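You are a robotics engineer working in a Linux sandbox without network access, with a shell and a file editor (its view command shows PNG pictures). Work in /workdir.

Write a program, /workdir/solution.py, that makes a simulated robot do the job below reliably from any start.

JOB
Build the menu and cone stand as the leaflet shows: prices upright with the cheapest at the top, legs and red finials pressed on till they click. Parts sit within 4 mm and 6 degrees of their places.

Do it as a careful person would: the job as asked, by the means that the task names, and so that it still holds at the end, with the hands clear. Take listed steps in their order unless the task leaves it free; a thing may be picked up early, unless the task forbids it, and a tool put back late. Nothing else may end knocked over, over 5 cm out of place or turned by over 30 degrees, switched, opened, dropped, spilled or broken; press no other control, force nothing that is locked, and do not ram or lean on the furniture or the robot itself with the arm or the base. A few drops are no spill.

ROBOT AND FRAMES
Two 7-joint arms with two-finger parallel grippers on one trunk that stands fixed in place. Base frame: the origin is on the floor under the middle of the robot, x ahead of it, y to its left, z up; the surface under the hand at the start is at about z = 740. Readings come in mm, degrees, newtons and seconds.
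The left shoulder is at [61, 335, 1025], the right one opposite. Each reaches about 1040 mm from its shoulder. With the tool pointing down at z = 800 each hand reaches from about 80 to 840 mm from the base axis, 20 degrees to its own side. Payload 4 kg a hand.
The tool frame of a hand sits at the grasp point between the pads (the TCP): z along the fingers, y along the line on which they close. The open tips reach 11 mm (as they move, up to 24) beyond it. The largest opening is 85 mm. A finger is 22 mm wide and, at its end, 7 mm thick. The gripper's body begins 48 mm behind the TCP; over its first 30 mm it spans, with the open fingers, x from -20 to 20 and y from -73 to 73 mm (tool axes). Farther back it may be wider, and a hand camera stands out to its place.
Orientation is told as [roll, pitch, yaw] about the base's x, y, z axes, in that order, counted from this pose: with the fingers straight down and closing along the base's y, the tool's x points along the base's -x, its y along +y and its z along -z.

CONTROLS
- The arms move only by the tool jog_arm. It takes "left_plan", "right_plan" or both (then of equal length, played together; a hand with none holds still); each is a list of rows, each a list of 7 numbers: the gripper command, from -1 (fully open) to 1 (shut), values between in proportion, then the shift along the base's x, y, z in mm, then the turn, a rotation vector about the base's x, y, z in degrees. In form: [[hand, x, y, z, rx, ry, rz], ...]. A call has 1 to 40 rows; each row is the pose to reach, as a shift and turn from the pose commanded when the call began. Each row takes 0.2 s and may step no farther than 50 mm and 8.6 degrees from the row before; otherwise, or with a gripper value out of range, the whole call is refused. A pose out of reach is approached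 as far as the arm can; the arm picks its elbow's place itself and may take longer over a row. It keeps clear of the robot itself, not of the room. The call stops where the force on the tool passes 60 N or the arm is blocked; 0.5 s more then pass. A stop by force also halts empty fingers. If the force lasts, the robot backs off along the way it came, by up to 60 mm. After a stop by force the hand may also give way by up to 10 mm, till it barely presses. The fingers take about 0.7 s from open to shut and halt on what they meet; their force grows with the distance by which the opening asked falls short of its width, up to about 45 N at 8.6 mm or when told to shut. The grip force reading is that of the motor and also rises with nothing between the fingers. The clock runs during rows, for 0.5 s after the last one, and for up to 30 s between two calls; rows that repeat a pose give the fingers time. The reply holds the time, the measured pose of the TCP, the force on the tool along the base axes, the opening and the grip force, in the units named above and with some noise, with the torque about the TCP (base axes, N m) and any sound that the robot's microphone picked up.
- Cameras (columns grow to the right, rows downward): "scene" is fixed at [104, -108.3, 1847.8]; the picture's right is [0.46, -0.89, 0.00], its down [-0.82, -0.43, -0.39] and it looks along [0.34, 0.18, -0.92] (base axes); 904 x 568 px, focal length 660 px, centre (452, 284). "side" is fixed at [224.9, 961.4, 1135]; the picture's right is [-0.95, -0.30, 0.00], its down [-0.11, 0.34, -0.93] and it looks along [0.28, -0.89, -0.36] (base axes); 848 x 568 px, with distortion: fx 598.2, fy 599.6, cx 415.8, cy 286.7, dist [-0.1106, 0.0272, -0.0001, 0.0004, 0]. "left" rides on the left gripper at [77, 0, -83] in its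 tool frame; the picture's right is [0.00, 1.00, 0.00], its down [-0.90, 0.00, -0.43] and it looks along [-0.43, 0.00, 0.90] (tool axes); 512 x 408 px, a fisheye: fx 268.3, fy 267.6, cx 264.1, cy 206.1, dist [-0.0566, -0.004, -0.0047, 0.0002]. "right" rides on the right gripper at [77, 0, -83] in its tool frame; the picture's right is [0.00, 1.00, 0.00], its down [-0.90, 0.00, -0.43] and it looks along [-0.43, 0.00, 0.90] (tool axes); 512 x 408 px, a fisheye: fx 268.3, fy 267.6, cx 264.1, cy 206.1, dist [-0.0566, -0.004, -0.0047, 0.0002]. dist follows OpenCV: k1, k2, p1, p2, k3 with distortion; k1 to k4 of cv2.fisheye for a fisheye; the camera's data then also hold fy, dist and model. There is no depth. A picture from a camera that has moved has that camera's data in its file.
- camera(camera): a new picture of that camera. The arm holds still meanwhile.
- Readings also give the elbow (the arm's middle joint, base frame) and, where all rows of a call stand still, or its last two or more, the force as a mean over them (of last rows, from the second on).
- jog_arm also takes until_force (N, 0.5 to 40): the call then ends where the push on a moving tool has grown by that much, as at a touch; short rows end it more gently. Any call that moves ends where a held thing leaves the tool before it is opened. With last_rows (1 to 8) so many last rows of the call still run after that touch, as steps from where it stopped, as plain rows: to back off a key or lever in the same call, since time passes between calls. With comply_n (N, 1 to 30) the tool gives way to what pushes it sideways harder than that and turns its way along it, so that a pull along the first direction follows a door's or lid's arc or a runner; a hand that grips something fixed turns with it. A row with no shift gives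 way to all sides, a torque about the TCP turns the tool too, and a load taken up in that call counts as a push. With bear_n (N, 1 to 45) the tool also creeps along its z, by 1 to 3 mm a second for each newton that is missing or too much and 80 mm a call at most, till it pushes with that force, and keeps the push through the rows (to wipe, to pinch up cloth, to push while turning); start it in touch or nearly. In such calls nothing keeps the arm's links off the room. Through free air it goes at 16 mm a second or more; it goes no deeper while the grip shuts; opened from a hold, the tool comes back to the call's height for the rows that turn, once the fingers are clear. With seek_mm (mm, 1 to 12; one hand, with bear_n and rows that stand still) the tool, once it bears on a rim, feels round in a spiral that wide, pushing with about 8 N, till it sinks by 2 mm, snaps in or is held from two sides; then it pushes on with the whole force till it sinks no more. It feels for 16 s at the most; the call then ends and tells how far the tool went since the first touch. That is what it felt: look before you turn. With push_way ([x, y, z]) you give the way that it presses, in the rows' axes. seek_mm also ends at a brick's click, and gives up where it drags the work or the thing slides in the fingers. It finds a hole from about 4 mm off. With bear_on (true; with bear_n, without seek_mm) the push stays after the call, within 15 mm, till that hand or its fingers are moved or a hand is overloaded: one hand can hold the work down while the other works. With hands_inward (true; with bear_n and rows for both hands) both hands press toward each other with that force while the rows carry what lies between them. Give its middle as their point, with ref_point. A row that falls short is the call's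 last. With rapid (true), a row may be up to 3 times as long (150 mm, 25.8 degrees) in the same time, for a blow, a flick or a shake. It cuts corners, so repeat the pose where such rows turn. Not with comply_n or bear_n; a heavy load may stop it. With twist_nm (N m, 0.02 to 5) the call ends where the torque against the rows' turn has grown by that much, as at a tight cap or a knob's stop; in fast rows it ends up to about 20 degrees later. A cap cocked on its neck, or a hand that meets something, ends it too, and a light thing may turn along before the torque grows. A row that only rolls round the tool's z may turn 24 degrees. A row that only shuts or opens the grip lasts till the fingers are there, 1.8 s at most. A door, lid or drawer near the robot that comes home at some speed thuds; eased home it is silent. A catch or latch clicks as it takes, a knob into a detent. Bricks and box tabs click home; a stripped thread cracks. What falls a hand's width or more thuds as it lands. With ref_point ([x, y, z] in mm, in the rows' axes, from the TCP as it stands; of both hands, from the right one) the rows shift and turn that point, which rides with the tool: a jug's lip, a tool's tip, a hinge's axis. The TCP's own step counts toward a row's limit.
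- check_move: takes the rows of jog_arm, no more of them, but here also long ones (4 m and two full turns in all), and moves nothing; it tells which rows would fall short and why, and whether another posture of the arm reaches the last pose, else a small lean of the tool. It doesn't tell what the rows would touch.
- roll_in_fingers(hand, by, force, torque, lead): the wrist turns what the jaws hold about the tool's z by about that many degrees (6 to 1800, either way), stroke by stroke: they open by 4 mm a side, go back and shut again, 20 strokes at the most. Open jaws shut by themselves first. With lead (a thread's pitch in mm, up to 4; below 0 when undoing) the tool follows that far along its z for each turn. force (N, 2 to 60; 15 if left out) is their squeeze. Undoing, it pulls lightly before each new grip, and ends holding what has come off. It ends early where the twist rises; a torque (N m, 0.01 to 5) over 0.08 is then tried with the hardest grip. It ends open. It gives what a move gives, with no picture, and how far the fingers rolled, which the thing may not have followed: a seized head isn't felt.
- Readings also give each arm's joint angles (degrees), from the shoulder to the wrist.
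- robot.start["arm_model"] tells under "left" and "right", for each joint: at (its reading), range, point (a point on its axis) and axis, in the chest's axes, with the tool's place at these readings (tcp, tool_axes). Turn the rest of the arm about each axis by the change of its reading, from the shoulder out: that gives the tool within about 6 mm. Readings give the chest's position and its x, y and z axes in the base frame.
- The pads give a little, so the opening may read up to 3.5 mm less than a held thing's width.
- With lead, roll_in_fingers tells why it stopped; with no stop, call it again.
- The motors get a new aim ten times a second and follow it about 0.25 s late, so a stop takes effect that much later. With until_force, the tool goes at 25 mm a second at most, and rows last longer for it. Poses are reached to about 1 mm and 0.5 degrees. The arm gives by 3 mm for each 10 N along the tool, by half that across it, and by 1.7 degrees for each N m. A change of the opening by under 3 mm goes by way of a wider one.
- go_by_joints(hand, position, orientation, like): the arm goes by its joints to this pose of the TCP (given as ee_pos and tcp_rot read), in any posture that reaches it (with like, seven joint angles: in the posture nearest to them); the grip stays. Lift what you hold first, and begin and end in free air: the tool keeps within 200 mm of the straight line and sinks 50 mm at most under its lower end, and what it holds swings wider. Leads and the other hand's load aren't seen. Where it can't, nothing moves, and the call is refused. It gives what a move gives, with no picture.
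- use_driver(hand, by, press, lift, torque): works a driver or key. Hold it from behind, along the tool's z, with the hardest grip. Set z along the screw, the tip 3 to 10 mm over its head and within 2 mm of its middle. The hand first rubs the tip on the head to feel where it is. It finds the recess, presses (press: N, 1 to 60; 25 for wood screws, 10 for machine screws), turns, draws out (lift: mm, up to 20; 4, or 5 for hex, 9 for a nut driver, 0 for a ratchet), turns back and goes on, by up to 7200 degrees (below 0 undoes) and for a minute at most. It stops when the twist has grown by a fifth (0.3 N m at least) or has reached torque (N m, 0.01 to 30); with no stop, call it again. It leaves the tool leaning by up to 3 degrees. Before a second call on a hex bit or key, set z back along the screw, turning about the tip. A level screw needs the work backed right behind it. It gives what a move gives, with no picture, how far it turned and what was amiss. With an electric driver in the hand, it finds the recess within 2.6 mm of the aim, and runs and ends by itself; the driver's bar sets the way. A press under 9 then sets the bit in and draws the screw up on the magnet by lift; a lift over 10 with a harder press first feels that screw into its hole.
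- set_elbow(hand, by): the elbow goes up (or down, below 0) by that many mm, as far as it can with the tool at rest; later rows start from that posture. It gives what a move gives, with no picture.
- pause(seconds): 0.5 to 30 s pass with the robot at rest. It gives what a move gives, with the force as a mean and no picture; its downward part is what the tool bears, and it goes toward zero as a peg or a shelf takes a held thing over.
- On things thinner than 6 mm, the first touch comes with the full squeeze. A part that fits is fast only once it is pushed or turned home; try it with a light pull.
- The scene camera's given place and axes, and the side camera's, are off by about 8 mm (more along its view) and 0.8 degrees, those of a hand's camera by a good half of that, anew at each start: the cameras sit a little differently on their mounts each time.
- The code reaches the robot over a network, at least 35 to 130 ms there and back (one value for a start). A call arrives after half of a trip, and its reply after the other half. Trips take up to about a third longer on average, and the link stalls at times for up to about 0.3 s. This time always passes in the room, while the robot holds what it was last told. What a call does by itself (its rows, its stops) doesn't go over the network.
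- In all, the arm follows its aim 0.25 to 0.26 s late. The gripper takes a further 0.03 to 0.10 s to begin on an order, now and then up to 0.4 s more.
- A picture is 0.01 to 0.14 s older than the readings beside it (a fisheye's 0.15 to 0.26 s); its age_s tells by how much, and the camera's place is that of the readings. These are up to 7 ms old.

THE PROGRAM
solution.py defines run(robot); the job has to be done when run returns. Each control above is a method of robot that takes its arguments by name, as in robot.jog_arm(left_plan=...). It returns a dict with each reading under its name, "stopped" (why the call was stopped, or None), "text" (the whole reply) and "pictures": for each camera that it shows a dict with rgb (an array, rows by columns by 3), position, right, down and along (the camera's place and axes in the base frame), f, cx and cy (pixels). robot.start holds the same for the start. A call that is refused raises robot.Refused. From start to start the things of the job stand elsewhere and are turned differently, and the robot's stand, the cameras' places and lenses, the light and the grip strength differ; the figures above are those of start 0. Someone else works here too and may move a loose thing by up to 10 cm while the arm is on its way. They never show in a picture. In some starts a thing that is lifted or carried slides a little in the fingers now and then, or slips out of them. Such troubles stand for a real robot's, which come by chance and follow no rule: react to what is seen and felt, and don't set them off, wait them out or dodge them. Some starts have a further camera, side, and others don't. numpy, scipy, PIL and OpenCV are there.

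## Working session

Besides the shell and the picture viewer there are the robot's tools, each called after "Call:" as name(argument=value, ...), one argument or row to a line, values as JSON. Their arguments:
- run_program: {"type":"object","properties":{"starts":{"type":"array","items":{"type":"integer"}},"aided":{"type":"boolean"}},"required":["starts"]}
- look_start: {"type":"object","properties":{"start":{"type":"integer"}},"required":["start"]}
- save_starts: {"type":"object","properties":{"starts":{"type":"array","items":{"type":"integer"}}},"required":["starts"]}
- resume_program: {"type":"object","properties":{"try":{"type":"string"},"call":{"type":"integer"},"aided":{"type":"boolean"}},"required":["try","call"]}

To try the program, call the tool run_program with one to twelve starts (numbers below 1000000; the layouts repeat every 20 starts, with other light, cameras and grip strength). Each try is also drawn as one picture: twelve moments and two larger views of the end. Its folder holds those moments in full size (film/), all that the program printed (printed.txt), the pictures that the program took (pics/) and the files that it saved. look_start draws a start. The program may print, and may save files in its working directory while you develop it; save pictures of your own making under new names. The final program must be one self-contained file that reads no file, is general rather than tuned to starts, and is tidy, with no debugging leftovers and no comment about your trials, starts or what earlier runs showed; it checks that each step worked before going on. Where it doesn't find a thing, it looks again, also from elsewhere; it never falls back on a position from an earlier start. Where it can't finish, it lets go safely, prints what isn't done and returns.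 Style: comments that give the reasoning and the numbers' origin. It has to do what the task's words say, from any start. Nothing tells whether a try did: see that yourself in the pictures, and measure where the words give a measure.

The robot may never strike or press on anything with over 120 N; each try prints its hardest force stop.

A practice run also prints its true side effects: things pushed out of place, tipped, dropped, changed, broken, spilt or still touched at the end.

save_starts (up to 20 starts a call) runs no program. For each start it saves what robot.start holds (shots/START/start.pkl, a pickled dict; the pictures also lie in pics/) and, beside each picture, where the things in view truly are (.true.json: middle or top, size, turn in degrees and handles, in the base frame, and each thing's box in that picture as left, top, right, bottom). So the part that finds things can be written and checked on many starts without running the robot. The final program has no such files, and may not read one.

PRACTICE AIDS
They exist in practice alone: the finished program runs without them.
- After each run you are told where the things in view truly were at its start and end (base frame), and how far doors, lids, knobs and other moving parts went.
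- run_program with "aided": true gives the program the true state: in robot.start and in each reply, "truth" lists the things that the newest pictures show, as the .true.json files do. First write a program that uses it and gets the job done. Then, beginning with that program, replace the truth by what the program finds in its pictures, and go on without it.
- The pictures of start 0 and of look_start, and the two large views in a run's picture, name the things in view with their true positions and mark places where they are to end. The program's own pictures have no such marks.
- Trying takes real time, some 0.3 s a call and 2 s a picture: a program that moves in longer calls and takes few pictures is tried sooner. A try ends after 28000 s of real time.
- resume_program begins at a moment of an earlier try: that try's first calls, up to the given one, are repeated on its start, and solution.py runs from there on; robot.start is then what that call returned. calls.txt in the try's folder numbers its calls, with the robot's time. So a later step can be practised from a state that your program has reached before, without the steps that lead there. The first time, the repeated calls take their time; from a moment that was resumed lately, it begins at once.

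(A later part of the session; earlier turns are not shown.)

```bash
cd /workdir; cat src/50_kinematics.py src/60_arm.py
```

```text
# ======================================================================
# The arms' kinematics, to choose grasps and ways that the joints allow
# ======================================================================

def spin_about(axis, degrees):
    """Rotation matrices about one axis, for an array of angles."""
    K = np.cross(np.eye(3), axis)
    t = np.radians(degrees)[..., None, None]
    return np.eye(3) + np.sin(t) * K + (1 - np.cos(t)) * (K @ K)


def zyz_angles(R, sign):
    """The angles of R = Rz(a) Ry(b) Rz(c), with b of that sign."""
    return np.degrees(np.stack([np.arctan2(sign * R[..., 1, 2], sign * R[..., 0, 2]),
                                sign * np.arccos(R[..., 2, 2].clip(-1, 1)),
                                np.arctan2(sign * R[..., 2, 1], -sign * R[..., 2, 0])], -1))


class Chain:
    """One arm. With all joints at zero it stands straight up, rolling and bending joints in turn."""

    SWIVELS = np.array([0, -15, 15, -30, 30, -45, 45, -60, 60, -80, 80.0])

    def __init__(self, model, chest):
        self.limits = np.array(model["range"], float)
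        self.points, self.axes = [], []
        undo = chest
        for angle, point, axis in zip(model["at"], model["point"], model["axis"]):
            self.points.append(carry(undo, point))
            self.axes.append(unit(undo[:3, :3] @ axis))
            undo = undo @ turned(np.eye(4), -angle * unit(axis), np.array(point))
        self.points, self.axes = np.array(self.points), np.array(self.axes)
        self.tool = undo @ pose(model["tcp"], np.array(model["tool_axes"]).T)
        self.signs = np.sign(self.axes.sum(1))
        self.shoulder = np.r_[self.points[0, :2], self.points[1, 2]]
        self.upper, self.fore, self.hand = np.diff([*self.points[1::2, 2], self.tool[2, 3]])

    def forward(self, q):
        """For joint angles (n, 7): the tool's poses, the joints' points and their axes."""
        R, t = np.tile(np.eye(3), (len(q), 1, 1)), np.zeros((len(q), 3))
        points, axes = [], []
        for j in range(7):
            points.append(R @ self.points[j] + t)
            axes.append(R @ self.axes[j])
            R = R @ spin_about(self.axes[j], q[:, j])
            t = points[-1] - R @ self.points[j]
        T = np.tile(np.eye(4), (len(q), 1, 1))
        T[:, :3, :3], T[:, :3, 3] = R @ self.tool[:3, :3], R @ self.tool[:3, 3] + t
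        return T, np.stack(points, 1), np.stack(axes, 1)

    def postures(self, T):
        """For tool poses (n, 4, 4): joint angles (n, m, 7) for m places of the elbow, and their strain.

        The arm is taken as a ball, a hinge and a ball, which is right to about 15 mm.
        """
        reach = T[:, :3, 3] - self.hand * T[:, :3, 2] - self.shoulder
        length = np.linalg.norm(reach, axis=1)[:, None, None]
        line = unit(reach)[:, None]
        aside = unit(np.cross(UP, line))
        swivel = np.radians(self.SWIVELS)[None, :, None]
        out = np.cos(swivel) * np.cross(line, aside) + np.sin(swivel) * aside
        lift = np.arccos(((self.upper ** 2 + length ** 2 - self.fore ** 2) / (2 * self.upper * length)).clip(-1, 1))
        bend = np.degrees(np.arccos(((length ** 2 - self.upper ** 2 - self.fore ** 2)
                                     / (2 * self.upper * self.fore)).clip(-1, 1)))
        upper = np.cos(lift) * line + np.sin(lift) * out
        hinge = np.cross(out, line)
        elbow = np.stack([np.cross(hinge, upper), hinge, upper], -1)
        bend = np.broadcast_to(bend, upper.shape[:2] + (1,))
        forearm = elbow @ spin_about(np.array([0, 1.0, 0]), bend[..., 0])
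        wrist = zyz_angles(forearm.swapaxes(-1, -2) @ (T[:, :3, :3] @ self.tool[:3, :3].T)[:, None], 1)
        q = np.concatenate([np.concatenate([zyz_angles(elbow, sign), bend, wrist], -1) for sign in (1, -1)], 1)
        q = q * self.signs
        return q, self.strain(q) + np.tile(self.SWIVELS / 70, 2) ** 2

    def strain(self, q):
        """How awkward postures are: 0 at ease, infinite at a joint's end or with a straight elbow or wrist."""
        room = np.minimum(q - self.limits[:, 0], self.limits[:, 1] - q)
        room[..., 3] = np.minimum(self.limits[3, 1] - q[..., 3] + 2, (q[..., 3] - 10) * 0.65)
        room[..., 5] = np.minimum(room[..., 5], q[..., 5] - 4)
        strain = (np.clip(1 - room / 22, 0, None) ** 2).sum(-1) * 4 + (q[..., 2] / 130) ** 4 + (q[..., 0] / 130) ** 4
        return np.where(room.min(-1) > 4, strain, np.inf)

    def polish(self, q, T):
        """The nearest joint angles that give the tool poses T exactly, and the error left in mm."""
        for _ in range(5):
            now, points, axes = self.forward(q)
            # A degree of error is counted as 5 mm.
            error = np.c_[T[:, :3, 3] - now[:, :3, 3], 5 * turn_of(T[:, :3, :3] @ now[:, :3, :3].swapaxes(1, 2))]
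            J = np.concatenate([np.radians(np.cross(axes, now[:, None, :3, 3] - points)), 5 * axes], 2)
            q = q + (J @ np.linalg.solve(J.swapaxes(1, 2) @ J + 0.05 * np.eye(6), error[..., None]))[..., 0]
        return q, np.linalg.norm(error, axis=1)


@functools.lru_cache(None)
def hand_balls(opening):
    """The hand as balls (x, y, z, radius) in the tool frame: fingers, body, camera and wrist."""
    fingers = finger_boxes(opening)
    fingers = Boxes(fingers.centres[:-1], fingers.axes[:-1], fingers.halves[:-1]).grown(-2).skin(13)
    return np.concatenate([
        np.c_[fingers, np.full(len(fingers), 2.0)],
        [(0, y, -68, 20) for y in (-15, 15)],
        [(0, 0, z, 41) for z in (-100, -125)],
        [(0, 0, z, 48) for z in range(-160, -320, -30)],
        [(84, 0, -96, 25), (55, 0, -120, 16)],
        [(-38, y, z, 16) for y in (-8, 8) for z in (-97, -113)],
        [(48, y, -168, 30) for y in (-28, 0, 28)]])


def link_balls(points):
    """Balls along the forearm and the upper arm, for joint points (n, 7, 3)."""
    share = np.linspace(0, 1, 8)[None, :, None]
    wrist, elbow, shoulder = points[:, None, 5], points[:, None, 3], points[:, None, 1]
    centres = np.concatenate([wrist + share * (elbow - wrist), elbow + share[:, 1:5] * (shoulder - elbow)], 1)
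    return np.concatenate([centres, np.full(centres.shape[:2] + (1,), 58.0)], 2)


def balls_at(T, balls):
    """The balls as carried by each of the poses T: (n, balls, 4)."""
    centres = balls[:, :3] @ T[:, :3, :3].swapaxes(1, 2) + T[:, None, :3, 3]
    return np.concatenate([centres, np.broadcast_to(balls[:, 3:], centres.shape[:2] + (1,))], 2)


# ======================================================================
# Moving an arm
# ======================================================================

class Setback(Exception):
    """Something did not work as planned; the caller looks again and tries anew."""


# What is always there: the table, level with the robot's plate, and on that its mast and shoulders.
FIXTURES = Boxes.spanning((-100, 1500, -1500, 1500, 600, TABLE_Z), (-40, 30, -35, 35, TABLE_Z, 1900),
                          (10, 110, 280, 390, TABLE_Z, 1070), (10, 110, -390, -280, TABLE_Z, 1070))

CAMERA = pose((77, 0, -82.5), turn([0, -25.5, 0]))    # on the tool, with z along its view


def paced(way, step_mm, step_deg, ease=0.4):
    """Poses along a way's straight pieces, at most a step apart, gathering and losing speed by `ease` a row."""
    ends = np.cumsum([0] + [max(d / step_mm, a / step_deg, 1e-6) for d, a in map(gap, way, way[1:])])
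    speeds = np.zeros(0)
    while speeds.sum() < ends[-1]:
        rising = np.arange(1, len(speeds) + 2)
        speeds = np.minimum(1, ease * np.minimum(rising, rising[::-1]))
    marks = np.interp(np.cumsum(speeds) / speeds.sum() * ends[-1], ends, np.arange(len(way)))
    pieces = np.minimum(marks.astype(int), len(way) - 2)
    return [between(way[i], way[i + 1], mark - i) for i, mark in zip(pieces, marks)]


class Arm:
    def __init__(self, robot, side):
        start = robot.start
        self.robot, self.side = robot, side
        self.chain = Chain(start["arm_model"][side], pose(start["chest position"], np.array(start["chest axes"]).T))
        self.mount = Mount(6, 0.6)
        self.asked = 85.0       # the opening last asked for
        self.load = None        # the part in the fingers
        self.hold = None        # its pose in the tool frame
        self.taken = None       # the same as it was grasped, which single pictures cannot better much
        self.heard = ""         # the sounds since the last grasp
        self.read(start)

    def read(self, reply):
        side = self.side
        self.T = pose(reply[f"{side}_ee_pos"],
                      Rotation.from_euler("xyz", reply[f"{side}_tcp_rot"], degrees=True).as_matrix() @ TOOL_DOWN)
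        self.q = np.array(reply[f"{side}_joint angles"], float)
        self.opening = float(reply[f"{side}_opening"])
        self.force = np.array(reply.get(f"{side}_mean force", reply[f"{side}_contact_force"]), float)
        self.torque = np.array(reply[f"{side}_torque"], float)
        self.heard += str(reply.get("heard", ""))
        if self.load and ("left the tool" in str(reply["stopped"])
                          or self.opening < max(self.load.gripped - 8, self.asked) + 1):
            part, self.load = self.load, None
            part.lose()
            raise Setback(f"the {part.name} has slipped out of the fingers")
        if self.load:
            self.load.T = self.T @ self.hold
        return reply

    @property
    def boxes(self):
        """The arm and its hand, as something the other arm has to keep clear of."""
        joints = self.chain.forward(self.q[None])[1][0]
        links = [Boxes.union([finger_boxes(self.opening), Boxes.spanning(
            (-52, 48, -48, 48, -360, -88), (40, 108, -25, 25, -122, -72), (20, 78, -58, 58, -198, -138))]).at(self.T)]
        for a, b in ((joints[1], joints[3]), (joints[3], joints[5])):
            along = unit(b - a)
            across = unit(np.cross(along, joints[5] - joints[1]))
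            links.append(Boxes([(a + b) / 2], [np.c_[along, across, np.cross(along, across)]],
                               [np.linalg.norm(b - a) / 2 + 50, 60, 50]))
        return Boxes.union(links)

    # -- single calls ---------------------------------------------------

    def plan(self, poses):
        """Rows are counted from the measured pose, so the arm's small errors never add up."""
        grip = float(np.clip(1 - self.asked / 42.5, -1, 1))
        rows, spin = [], np.zeros(3)
        for T in poses:
            short = turn_of(T[:3, :3] @ self.T[:3, :3].T)
            # Past half a turn the rotation vector has to go on growing, not flip over.
            spin = min((short, short - 360 * unit(short)), key=lambda v: np.linalg.norm(v - spin))
            rows.append([grip, *(T[:3, 3] - self.T[:3, 3]).tolist(), *spin.tolist()])
        return {f"{self.side}_plan": rows}

    def jog(self, poses, **options):
        return self.read(self.robot.jog_arm(**self.plan(poses), **options))

    def reaches(self, way):
        """Whether the arm's own controller can follow this way from here."""
        try:
            reply = self.robot.check_move(**self.plan(paced([self.T, *way], 110, 22, ease=1)))
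        except self.robot.Refused:      # too long to be checked in one go
            return True
        return f"{self.side} hand would fall short" not in reply

    def set_fingers(self, opening):
        self.asked = opening
        self.jog([self.T] * 3)

    def picture(self):
        """The pause outlasts the picture's age, so that it belongs to the pose that is read."""
        self.read(self.robot.pause(seconds=0.5))
        picture = self.robot.camera(camera=self.side)["pictures"][self.side]
        # The camera is placed by the tool's reading, which the moves go by as well.
        picture = {**picture, "position": (self.T @ CAMERA)[:3, 3]}
        return View(picture, self.mount, finger_boxes(self.opening).grown(1).at(self.T))

    # -- moves ----------------------------------------------------------

    def follow(self, rows):
        for first in range(0, len(rows), 40):
            chunk = rows[first:first + 40]
            if first:       # the arm is never quite where the last call aimed
                chunk[:1] = paced([self.T, chunk[0]], 45, 8, ease=1)
            reply = self.jog(chunk[:40])
            distance, angle = gap(self.T, chunk[:40][-1])
            if reply["stopped"] or distance > 10 or angle > 5:
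                raise Setback(f"the {self.side} arm was held up: {reply['stopped']}")

    def glide(self, T, step_mm=30):
        """Straight to T through free air."""
        self.follow(paced([self.T, T], step_mm, 6))

    def rise(self, by, step_mm=30):
        self.glide(shifted(self.T, by * UP), step_mm)

    def hover(self, T, by, room):
        """The pose that far above T; at the edge of the reach it leans toward the shoulder."""
        T = shifted(T, by * UP)
        axis = unit(np.cross(UP, self.chain.shoulder - T[:3, 3]))
        leans = np.array([0, 6, 12, 18, 24])
        tools = np.array([turned(T, lean * axis, T[:3, 3] + 25 * T[:3, 2]) for lean in leans])
        postures, strain = self.chain.postures(tools)
        left = self.clearance(postures[np.arange(len(tools)), strain.argmin(1)], room, 12)
        return tools[np.argmin(np.minimum(strain.min(1), 20) + leans / 10 + 30 * (left < left[0] - 1))]

    def withdraw(self, straight, by, room):
        """Straight up, and then on to hover."""
        up = shifted(self.T, straight * UP)
        self.follow(paced([self.T, up, self.hover(up, by, room)], 20, 6))

    def align(self, T, points, tolerance):
        """Bring the tool to T so that these points of its frame err by little, seen from above.

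        The joints stick, so a small move comes out up to 1 mm wrong; repeating it adds up the aim.
        """
        for _ in range(6):
            self.jog(paced([self.T, T], 20, 4) + [T])
            error = np.linalg.norm((carry(self.T, points) - carry(T, points))[:, :2], axis=1).max()
            if error < tolerance:
                break
            tolerance *= 1.15
        return error

    def lower(self, by, force):
        """Straight down until the push grows by that force; returns whether it did."""
        reply = self.jog(paced([self.T, shifted(self.T, -by * UP)], 5 if by > 40 else 2.5, 4), until_force=force)
        return bool(reply["stopped"])

    def clearance(self, q, room, within):
        """For postures (n, 7): the least room left by the arm, the hand and what it holds."""
        T, joints, _ = self.chain.forward(q)
        balls = hand_balls(round(max(self.opening, self.asked)))
        if self.load:
            skin = carry(self.hold, self.load.shape.skin)
            balls = np.r_[balls, np.c_[skin, np.zeros(len(skin))]]
        balls = np.concatenate([balls_at(T, balls), link_balls(joints)], 1)
        return room.clearance(balls.reshape(-1, 4), within).reshape(len(q), -1).min(1)

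    def stopovers(self, q, tool):
        """Postures above that one, straight up and drawn in toward the shoulder, where the reach is better."""
        inward = unit((self.chain.shoulder - tool[:3, 3]) * [1, 1, 0])
        tools = np.array([shifted(tool, by * (UP + lean * inward)) for by in (70, 160, 280) for lean in (0, 0.7)])
        postures, errors = self.chain.polish(np.tile(q, (len(tools), 1)), tools)
        return postures[(errors < 2) & np.isfinite(self.chain.strain(postures))]

    def ways(self, T, room, margin):
        """Ways to T, shortest first, as lists of legs. They keep `margin` from the room, except over their ends.

        Turning the joints evenly never passes a joint's end, so it picks the right way
        round for the wrist. Where that is blocked, the way leads over raised postures.
        """
        postures, strain = (a[0] for a in self.chain.postures(T[None]))
        order = np.argsort(strain + abs(postures - self.q).sum(1) / 400)[:2]
        order = order[np.isfinite(strain[order])]
        if not len(order):
            return
        goals, errors = self.chain.polish(postures[order], np.tile(T, (len(order), 1, 1)))
        goals = goals[errors < 2]
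        if not len(goals):
            return
        halfway = (self.q + goals[0]) / 2
        nodes = np.concatenate([[self.q], goals, self.stopovers(self.q, self.T), self.stopovers(goals[0], T),
                                self.stopovers(halfway, self.chain.forward(halfway[None])[0][0])])
        places = self.chain.forward(nodes)[0][:, :3, 3]
        # A leg's length is counted in rows: 44 mm or 7 degrees each, and 3 more to start and stop.
        lengths = 3 + np.maximum(np.linalg.norm(places[:, None] - places, axis=2) / 44,
                                 np.linalg.norm(nodes[:, None] - nodes, axis=2) / 7)
        at_ends = self.clearance(nodes[:2], room, margin)

        @functools.lru_cache(None)
        def leg(i, j):
            q = np.linspace(nodes[i], nodes[j], int(abs(nodes[j] - nodes[i]).max() / 3) + 5)
            tools = self.chain.forward(q)[0]
            aside = np.linalg.norm(tools[:, None, :2, 3] - places[:2, :2], axis=2)
            needed = np.minimum((at_ends + 0.1 * aside).min(1), margin) - 2
            return list(tools) if (self.clearance(q, room, margin) > needed).all() else None

        while True:
            far, before = dijkstra(lengths, indices=0, return_predecessors=True)
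            stops = [1 + int(far[1:1 + len(goals)].argmin())]
            if np.isinf(far[stops[0]]):
                return
            while stops[0]:
                stops.insert(0, int(before[stops[0]]))
            pairs = list(zip(stops, stops[1:]))
            blocked = next((pair for pair in pairs if leg(*pair) is None), None)
            if blocked is None:
                legs = [list(leg(*pair)) for pair in pairs]
                legs[0][0], legs[-1][-1] = self.T, T
                yield legs
                blocked = max(pairs, key=lengths.__getitem__)
            lengths[blocked] = np.inf

    def travel(self, T, room, then=()):
        """To T by a free way, if from there the arm can also reach the poses of `then`."""
        for margin in (32, 14):
            for legs in itertools.islice(self.ways(T, room, margin), 3):
                if self.reaches([tool for leg in legs for tool in leg] + list(then)):
                    self.follow([row for leg in legs for row in paced(leg, 44, 7.6)])
                    return self.mind_elbow()
        raise Setback(f"the {self.side} arm finds no way")

    def easiest(self, T):
        postures, strain = self.chain.postures(T[None])
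        return postures[0, strain.argmin()]

    def mind_elbow(self):
        """Long turns of the wrist swing the elbow out, and left there it winds the shoulder up."""
        elbows = self.chain.forward(np.array([self.q, self.easiest(self.T)]))[1][:, 3]
        if np.linalg.norm(elbows[1] - elbows[0]) > 90 and elbows[1, 2] > elbows[0, 2] + 5:
            try:
                self.read(self.robot.set_elbow(hand=self.side, by=float(elbows[1, 2] - elbows[0, 2])))
            except self.robot.Refused:
                pass

    def vantages(self, place, distance, room, yaws, slants):
        """Tool poses from which the camera looks at a place, and what each costs to take up."""
        looks = np.array([turn([0, 0, yaw]) @ turn([0, slant, 0]) @ TOOL_DOWN for yaw in yaws for slant in slants])
        tools = np.array([pose(place - distance * R[:, 2], R) @ inverse(CAMERA) for R in looks])
        postures, strain = self.chain.postures(tools)
        q = postures[np.arange(len(tools)), strain.argmin(1)]
        cost = strain.min(1) + abs(q - self.q).max(1) / 150
        cost[self.clearance(q, room, 32) < 25] = np.inf
        return tools, cost
```

```bash
cd /workdir; cat src/70_grasps.py src/80_bench.py
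```

```text
# ======================================================================
# Choosing an arm and a grasp
# ======================================================================

Grasp = collections.namedtuple("Grasp", "tool width cost")      # tool: its pose in the part's frame
Stance = collections.namedtuple("Stance", "T tilt cost")        # the hand treats a part at T as if at T @ tilt
Move = collections.namedtuple("Move", "cost arm grasp start end")

X, Y, Z = np.eye(3)
CLOSE = 35.0        # height over a grasp from which the hand comes straight down
HOVER = 55.0        # height over that, or over a rim to be entered, from which the camera looks first

# A long part can only be taken from straight across, which limits the reach. But it may be rolled
# a little: by the pads as they shut on it, and in its seat by the play there. Each degree
# brings the wrist 5.5 mm nearer.
TAKING_TILTS = {"slat": (5, 10), "post": (5, 10), "top rail": (6,), "cone rail": (5,), "trough": (4,)}
SETTING_TILTS = {"slat": (2, 3.5), "top rail": (3,), "cone rail": (2,)}


def straddle(contact, face, closing, width, depth, lean, cost=0.0):
    """The pads on `contact`, come in over `face`, their lowest corner `depth` beyond the contact.

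    The hand leans about the closing line; a positive lean brings its camera over the fingers.
    """
    along = -turn(lean * closing) @ face
    axes = np.c_[np.cross(closing, along), closing, along]
    cos, sin = math.cos(math.radians(lean)), abs(math.sin(math.radians(lean)))
    # A leaning pad (22 mm wide) takes the part nearer to its lower side.
    aside = 4 * min(1, abs(lean) / 45)
    from_tip = min(18, (depth - (11 - aside) * sin) / cos)
    on_pad = np.array([-aside * np.sign(lean), 0, tip_reach(width) - from_tip])
    return Grasp(pose(np.array(contact, float) - axes @ on_pad, axes), width, cost)


@functools.lru_cache(None)
def grasps_of(kind):
    """Grasps up to the part's symmetry. Fingertips stay 2.5 mm or more above what the part stands on."""
    leans = range(-40, 56, 8)

    def long_part(height, width, depth, places, end):
        # With these faces and closing lines the camera is on the part's -x side. From about
        # 12 degrees of lean it sees the end there, if that is no more than 85 mm from the pads.
        return [straddle((x, 0, height), Z, Y, width, depth, lean,
                         (x / 60) ** 2 + ((lean - 20) / 45) ** 2 + max(0, end + x - 80 - lean) / 12)
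                for x in places for lean in leans]

    if kind == "slat":
        found = long_part(13, 12, 10, range(-54, 37, 9), 96)
    elif kind == "top rail":
        found = long_part(44, 10.4, 16, range(-50, 21, 10), 112)
    elif kind == "cone rail":
        found = long_part(9, 56, 6.5, (-45, -34, -23, 0), 120)
        # With a finger in each of two holes the hand can lean across the rail, and so reach farther.
        found += [straddle((x, 0, 9), Z, X, 40, 6.5, lean, 2 + (lean / 24) ** 2)
                  for x in (-CONE_HOLE_X / 2, CONE_HOLE_X / 2) for lean in (8, 16, 24)]
    elif kind == "trough":
        found = long_part(13, 48, 3, (-30, -15, 0), 90)
    elif kind == "post":
        found = []
        for face in (X, Y, -X, -Y):
            closing = np.cross(face, Z)
            found += [straddle((0, 0, z), face, closing, 30, 12.5, lean, ((lean - 45) / 25) ** 2 + (z - 135) / 40)
                      for z in (135, 150, 163) for lean in range(25, 71, 5)]
            found += [straddle((0, 0, 162), Z, closing, 30, 10, lean, 0.3 + ((lean - 20) / 30) ** 2)
                      for lean in (-20, -10, 0, 10, 20)]
    elif kind == "leg":
        found = [straddle((0, 0, 36), Z, Y, 24, 12, lean, ((lean - 5) / 30) ** 2) for lean in leans]
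    elif kind == "finial":
        found = [straddle((0, 0, 12.5), Z, Y, 25.6, 10, lean, ((lean - 5) / 30) ** 2) for lean in leans]
    else:
        found = [straddle((0, 0, 96), -X, Y, 54, 10, lean, ((lean - 50) / 30) ** 2) for lean in range(-21, 76, 6)]
    body = hand_balls(85)
    body = body[body[:, 3] > 10]
    return [g for g in found if SHAPES[kind].solid.clearance(balls_at(g.tool[None], body)[0], 9).min() > 4]


def likenesses(kind, T):
    """The poses that cannot be told from T."""
    count = {"post": 1, "leg": 24, "finial": 24, "cone": 24}.get(kind, 2)
    return np.array([T @ yawed((0, 0, 0), yaw) for yaw in np.arange(count) * 360 / count])


def spread_for(width):
    """The opening for coming down over a part: 7 mm to spare a side."""
    return round(min(85, width + 14))


def stances(kind, T, taking=False, setting=False):
    found = []
    for like in likenesses(kind, T):
        found.append(Stance(like, np.eye(4), 0.0))
        long_axis = Z if kind == "post" else X
        if abs(like[2, :3] @ long_axis) > 0.3:
            continue
        for angle in (TAKING_TILTS if taking else SETTING_TILTS if setting else {}).get(kind, ()):
            # When taking, the lower finger still has to clear the table.
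            lift = taking * (spread_for(grasps_of(kind)[0].width) / 2 + 7.5) * math.sin(math.radians(angle))
            about = taking * middle_of(SHAPES[kind], np.eye(4))
            found += [Stance(like, shifted(turned(np.eye(4), s * angle * long_axis, about), lift * like[2, :3]),
                             0.4 + angle / 8) for s in (-1, 1)]
    return found


def efforts(arm, places, grasps, rise, room):
    """What it costs that arm to come straight down, from `rise` above, to each grasp of each stance.

    Returns an array (stances, grasps); infinite where the joints or the room forbid it.
    """
    cost = np.full(len(places) * len(grasps), np.inf)
    if len(cost):
        poses = np.array([place.T @ place.tilt for place in places])
        tools = (poses[:, None] @ np.array([g.tool for g in grasps])[None]).reshape(-1, 4, 4)
        hand = hand_balls(spread_for(grasps[0].width)).copy()
        hand[hand[:, 3] > 10, 3] += 3       # the body's shape is less well known than the fingers'
        lowest = (tools[:, 2, :3] @ hand[:, :3].T - hand[:, 3]).min(1) + tools[:, 2, 3]
        tried = np.flatnonzero((tools[:, 2, 2] < -0.17) & (lowest > TABLE_Z))
        for some in np.array_split(tried, len(tried) // 500 + 1) if len(tried) else []:
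            low, low_strain = arm.chain.postures(tools[some])
            high, high_strain = arm.chain.postures(tools[some] + pose(rise * UP) - np.eye(4))
            strain = np.where(abs(high - low)[..., 4:].max(2) < 70, (low_strain + high_strain) / 2, np.inf)
            easy = np.isfinite(strain.min(1))
            if not easy.any():
                continue
            q, some = low[np.arange(len(low)), strain.argmin(1)][easy], some[easy]
            balls = np.concatenate([balls_at(tools[some], hand), link_balls(arm.chain.forward(q)[1])], 1)
            # The fingertips are meant to come close to what lies below, so the room at the sides
            # is judged a little higher up.
            below, beside = (room.clearance((balls + [0, 0, up, 0]).reshape(-1, 4), 10).reshape(len(q), -1).min(1)
                             for up in (0, 8))
            cost[some] = strain.min(1)[easy] + np.where((below > 0.8) & (beside > 2.5),
                                                        (np.clip(9 - beside, 0, None) / 4) ** 2, np.inf)
    return cost.reshape(len(places), len(grasps)) + np.array([place.cost for place in places])[:, None]


def moves_between(arms, kind, starts, ends, rise, room):
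    """The ways to carry a part from one of these stances to one of those in a single grasp."""
    moves = []
    for arm in arms:
        taking = efforts(arm, starts, grasps_of(kind), CLOSE, room)
        usable = np.flatnonzero(np.isfinite(taking.min(0)))
        grasps, taking = [grasps_of(kind)[i] for i in usable], taking[:, usable]
        setting = efforts(arm, ends, grasps, rise, room)
        moves += [Move(taking[:, i].min() + setting[:, i].min() + grasp.cost, arm, grasp,
                       starts[taking[:, i].argmin()], ends[setting[:, i].argmin()]) for i, grasp in enumerate(grasps)]
    return [move for move in moves if np.isfinite(move.cost)]


def link_costs(arms, kind, places, rise, spots, room):
    """For each of many spots, about what the easiest move between it and one of those stances costs."""
    grasps = grasps_of(kind)
    on_spots = [stance for spot in spots for stance in stances(kind, spot)]
    best = np.full(len(spots), np.inf)
    for arm in arms:
        there = efforts(arm, places, grasps, rise, room).min(0) + [g.cost for g in grasps]
        order = [i for i in np.argsort(there) if np.isfinite(there[i])]
        order = order[:3] + order[3::len(order) // 8 + 1]       # the best grasps, and a spread of the rest
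        if order:
            here = efforts(arm, on_spots, [grasps[i] for i in order], CLOSE, room) + there[order]
            best = np.minimum(best, here.reshape(len(spots), -1).min(1))
    return best
# ======================================================================
# Keeping track of what lies where
# ======================================================================

SLAT_SHADES = ("pink", "brown", "purple", "orange", "yellow", "white")     # dearest first

# Travelling hands stay above the tallest loose part (56 mm), wherever it may have been moved.
BLANKET = Boxes.spanning((150, 1500, -1500, 1500, 700, TABLE_Z + 56))


class Bench:
    def __init__(self, robot):
        self.robot = robot
        self.arms = [Arm(robot, side) for side in ("left", "right")]
        # Big and telling things come first, as what is found is ruled out for the rest.
        self.parts = [Part(kind) for kind in ("foot", "leaflet", "top rail", "cone rail", "post", "post", "trough",
                                              "cone", "cone", "cone")]
        self.parts += [Part("slat", shade) for shade in SLAT_SHADES]
        self.parts += [Part(kind) for kind in ("leg", "leg", "finial", "finial")]
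        self.foot, self.leaflet = self.parts[:2]
        self.table = None       # the cloth's outline
        self.dice = np.random.default_rng(0)

    def things(self, *without):
        return Boxes.union(part.boxes for part in self.parts if part not in without)

    def room(self, arm):
        """All that the arm and its load have to keep clear of on their ways."""
        unknown = [] if self.leaflet.T is not None else [Boxes.spanning((250, 1300, -900, 900, 700, 1010))]
        return Boxes.union([FIXTURES, BLANKET, self.things(arm.load), *unknown]
                           + [other.boxes for other in self.arms if other is not arm])

    def park(self, arm):
        """High up and out to its own side, where the other arm never needs to go."""
        outward = 1 if arm.side == "left" else -1
        T = pose((330, 520 * outward, 1080), turn([0, 0, 180 + 35 * outward]) @ TOOL_DOWN)
        if gap(arm.T, T)[0] > 20:
            arm.travel(T, self.room(arm))

    def clear_for(self, arm):
        for other in self.arms:
            if other is not arm:
                self.park(other)

    # -- looking over the table -------------------------------------------

    def survey(self):
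        """Six pictures a hand from 440 mm, at wrist turns far enough apart to calibrate its camera."""
        views = []
        for arm, outward in zip(self.arms[::-1], (-1, 1)):
            self.clear_for(arm)
            for x, y, yaw, slant in ((500, 330, -70, -10), (380, 330, -110, 0), (660, 380, 180, 0),
                                     (680, 100, 180, 10), (380, 80, 120, 0), (560, 40, 80, -10)):
                tools, _ = arm.vantages(np.array([x, y * outward, TABLE_Z]), 440, self.room(arm),
                                        [yaw * outward], [slant])
                try:
                    arm.travel(tools[0], self.room(arm))
                except Setback:
                    continue
                views.append(arm.picture())
        return views

    def take_stock(self, views):
        top = TopView(views)
        mounts = [arm.mount for arm in self.arms]
        for part in self.parts:
            self.find(part, top, RESTS[part.kind][:1])
            if part is self.foot and part.T is not None:    # a first calibration helps with the rest
                self.refit([part], views, 5, mounts)
        self.refit([part for part in self.parts if part.T is not None and part is not self.leaflet], views, 2.5, mounts)
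        cloth = cv2.morphologyEx(np.uint8(top.plane(0)[0][..., 0] > 128), cv2.MORPH_OPEN, np.ones((5, 5), np.uint8))
        self.table = cv2.convexHull(np.float32(top.grid[cloth > 0]))

    def find(self, part, top, rests):
        T, mark = search(part, top, self.things(part), rests)
        part.T = T if mark > 0.1 else None

    def refit(self, parts, views, blur, mounts=()):
        guesses = [on_table(part, part.T, self.things(part)) for part in parts]
        fit(guesses, views, blur, mounts)
        for part, guess in zip(parts, guesses):
            part.T = guess.T
        return guesses

    def look_around(self, place, distance, count):
        """Pictures of a place from that many sides, by the nearer hand."""
        arm = self.arms[int(place[1] < 0)]
        self.clear_for(arm)
        tools, cost = arm.vantages(place, distance, self.room(arm), range(0, 360, 30), (-25, -10, 5, 20, 35))
        eyes = (tools @ CAMERA)[:, :3, 3]
        screens = Boxes.union(part.boxes for part in self.parts if part.seat is not None or part is self.leaflet)
        around = place + 20 * UP + np.array([r * level(yaw) for r in (30, 100) for yaw in range(0, 360, 45)])
        cost += [4 * screens.hide(around, eye).mean() for eye in eyes]
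        views = []
        for _ in range(2 * count):
            i = cost.argmin()
            if len(views) == count or np.isinf(cost[i]):
                break
            cost += 3 * np.exp(-(np.linalg.norm(eyes - eyes[i], axis=1) / 120) ** 2)
            cost[i] = np.inf
            try:
                arm.travel(tools[i], self.room(arm))
            except Setback:
                continue
            views.append(arm.picture())
        return views

    def look_for(self, part):
        """First around where the part went missing, then over the whole table."""
        for near in (True, False) if part.missed is not None else (False,):
            views = self.look_around(part.missed, 330, 3) if near else self.survey()
            if not views:
                continue
            top = TopView(views, Boxes.union(other.boxes for other in self.parts if other.seat is not None))
            self.find(part, top, RESTS[part.kind])
            note("look for", part.name, near, None if part.T is None else (middle_of(part.shape, part.T), part.T[2, :3]))  # dev
            if part.T is not None:
                return

    def confirm(self, part, views, blur):
        """Fit a loose part to close pictures; if they don't show it there, it has been moved."""
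        guess = on_table(part, part.T, self.things(part))
        fit([guess], views, blur)
        if not guess.sure or likeness(part, guess.T, views, guess.others) < 0.5:
            note("unsure", guess.change, guess.firmness, guess.support, guess.doubt)  # dev
            part.lose()
            raise Setback(f"the {part.name} is not where it was")
        part.T = guess.T

    # -- close measuring --------------------------------------------------

    def measure_hold(self, arm, view):
        """Flat pads centre and square a part; along them it can slide, and it can swing about them."""
        part = arm.load
        pads = arm.T @ pose((0, 0, tip_reach(arm.opening) - 8))
        guess = Guess(part.shape, arm.T @ arm.taken, pads, [0.7, 0.6, 0.4, 0.3, 0.5, 0.4])
        fit([guess], [view], 3)
        if not guess.sure:
            note("hold unsure", round(guess.firmness, 2), round(guess.support, 2))  # dev
            for x, z, swing in itertools.product((-8, 0, 8), (0, 8), (-10, 0, 10)):
                other = Guess(part.shape, pads @ pose((x, 0, z), turn(swing * Y)) @ inverse(pads) @ part.T,
                              pads, [4, 0.6, 4, 0.3, 5, 0.4])
                fit([other], [view], 8)
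                if other.firmness * other.support > guess.firmness * guess.support + 0.05:
                    guess = other
                    arm.taken = inverse(arm.T) @ guess.T
            note("slid", inverse(pads) @ guess.T @ inverse(part.T) @ pads[:, 3], round(gap(guess.T, part.T)[1]), round(guess.firmness, 2), round(guess.support, 2))  # dev
        arm.hold = inverse(arm.T) @ guess.T
        part.T = guess.T
        view.hand = Boxes.union([view.hand, part.boxes.grown(0.5)])
        return guess

    def measure_stand(self, arm, views, parts):
        """Find the foot anew, and on it these parts, which have a little play in their seats."""
        foot = on_table(self.foot, self.foot.T, self.things(self.foot, arm.load), 1.5, 0.5)
        fit([foot], views, 3)
        self.foot.T = foot.T
        for part in self.parts:
            if part.seat is not None:
                part.T = foot.T @ part.seat
        guesses = [Guess(part.shape, part.T, part.T, [0.7, 0.7, 0.4, 0.4, 0.4, 1.5], self.things(part, arm.load))
                   for part in parts]
        if guesses:
            fit(guesses, views, 3)
        for part, guess in zip(parts, guesses):
            part.T = guess.T
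        return [foot] + guesses
```

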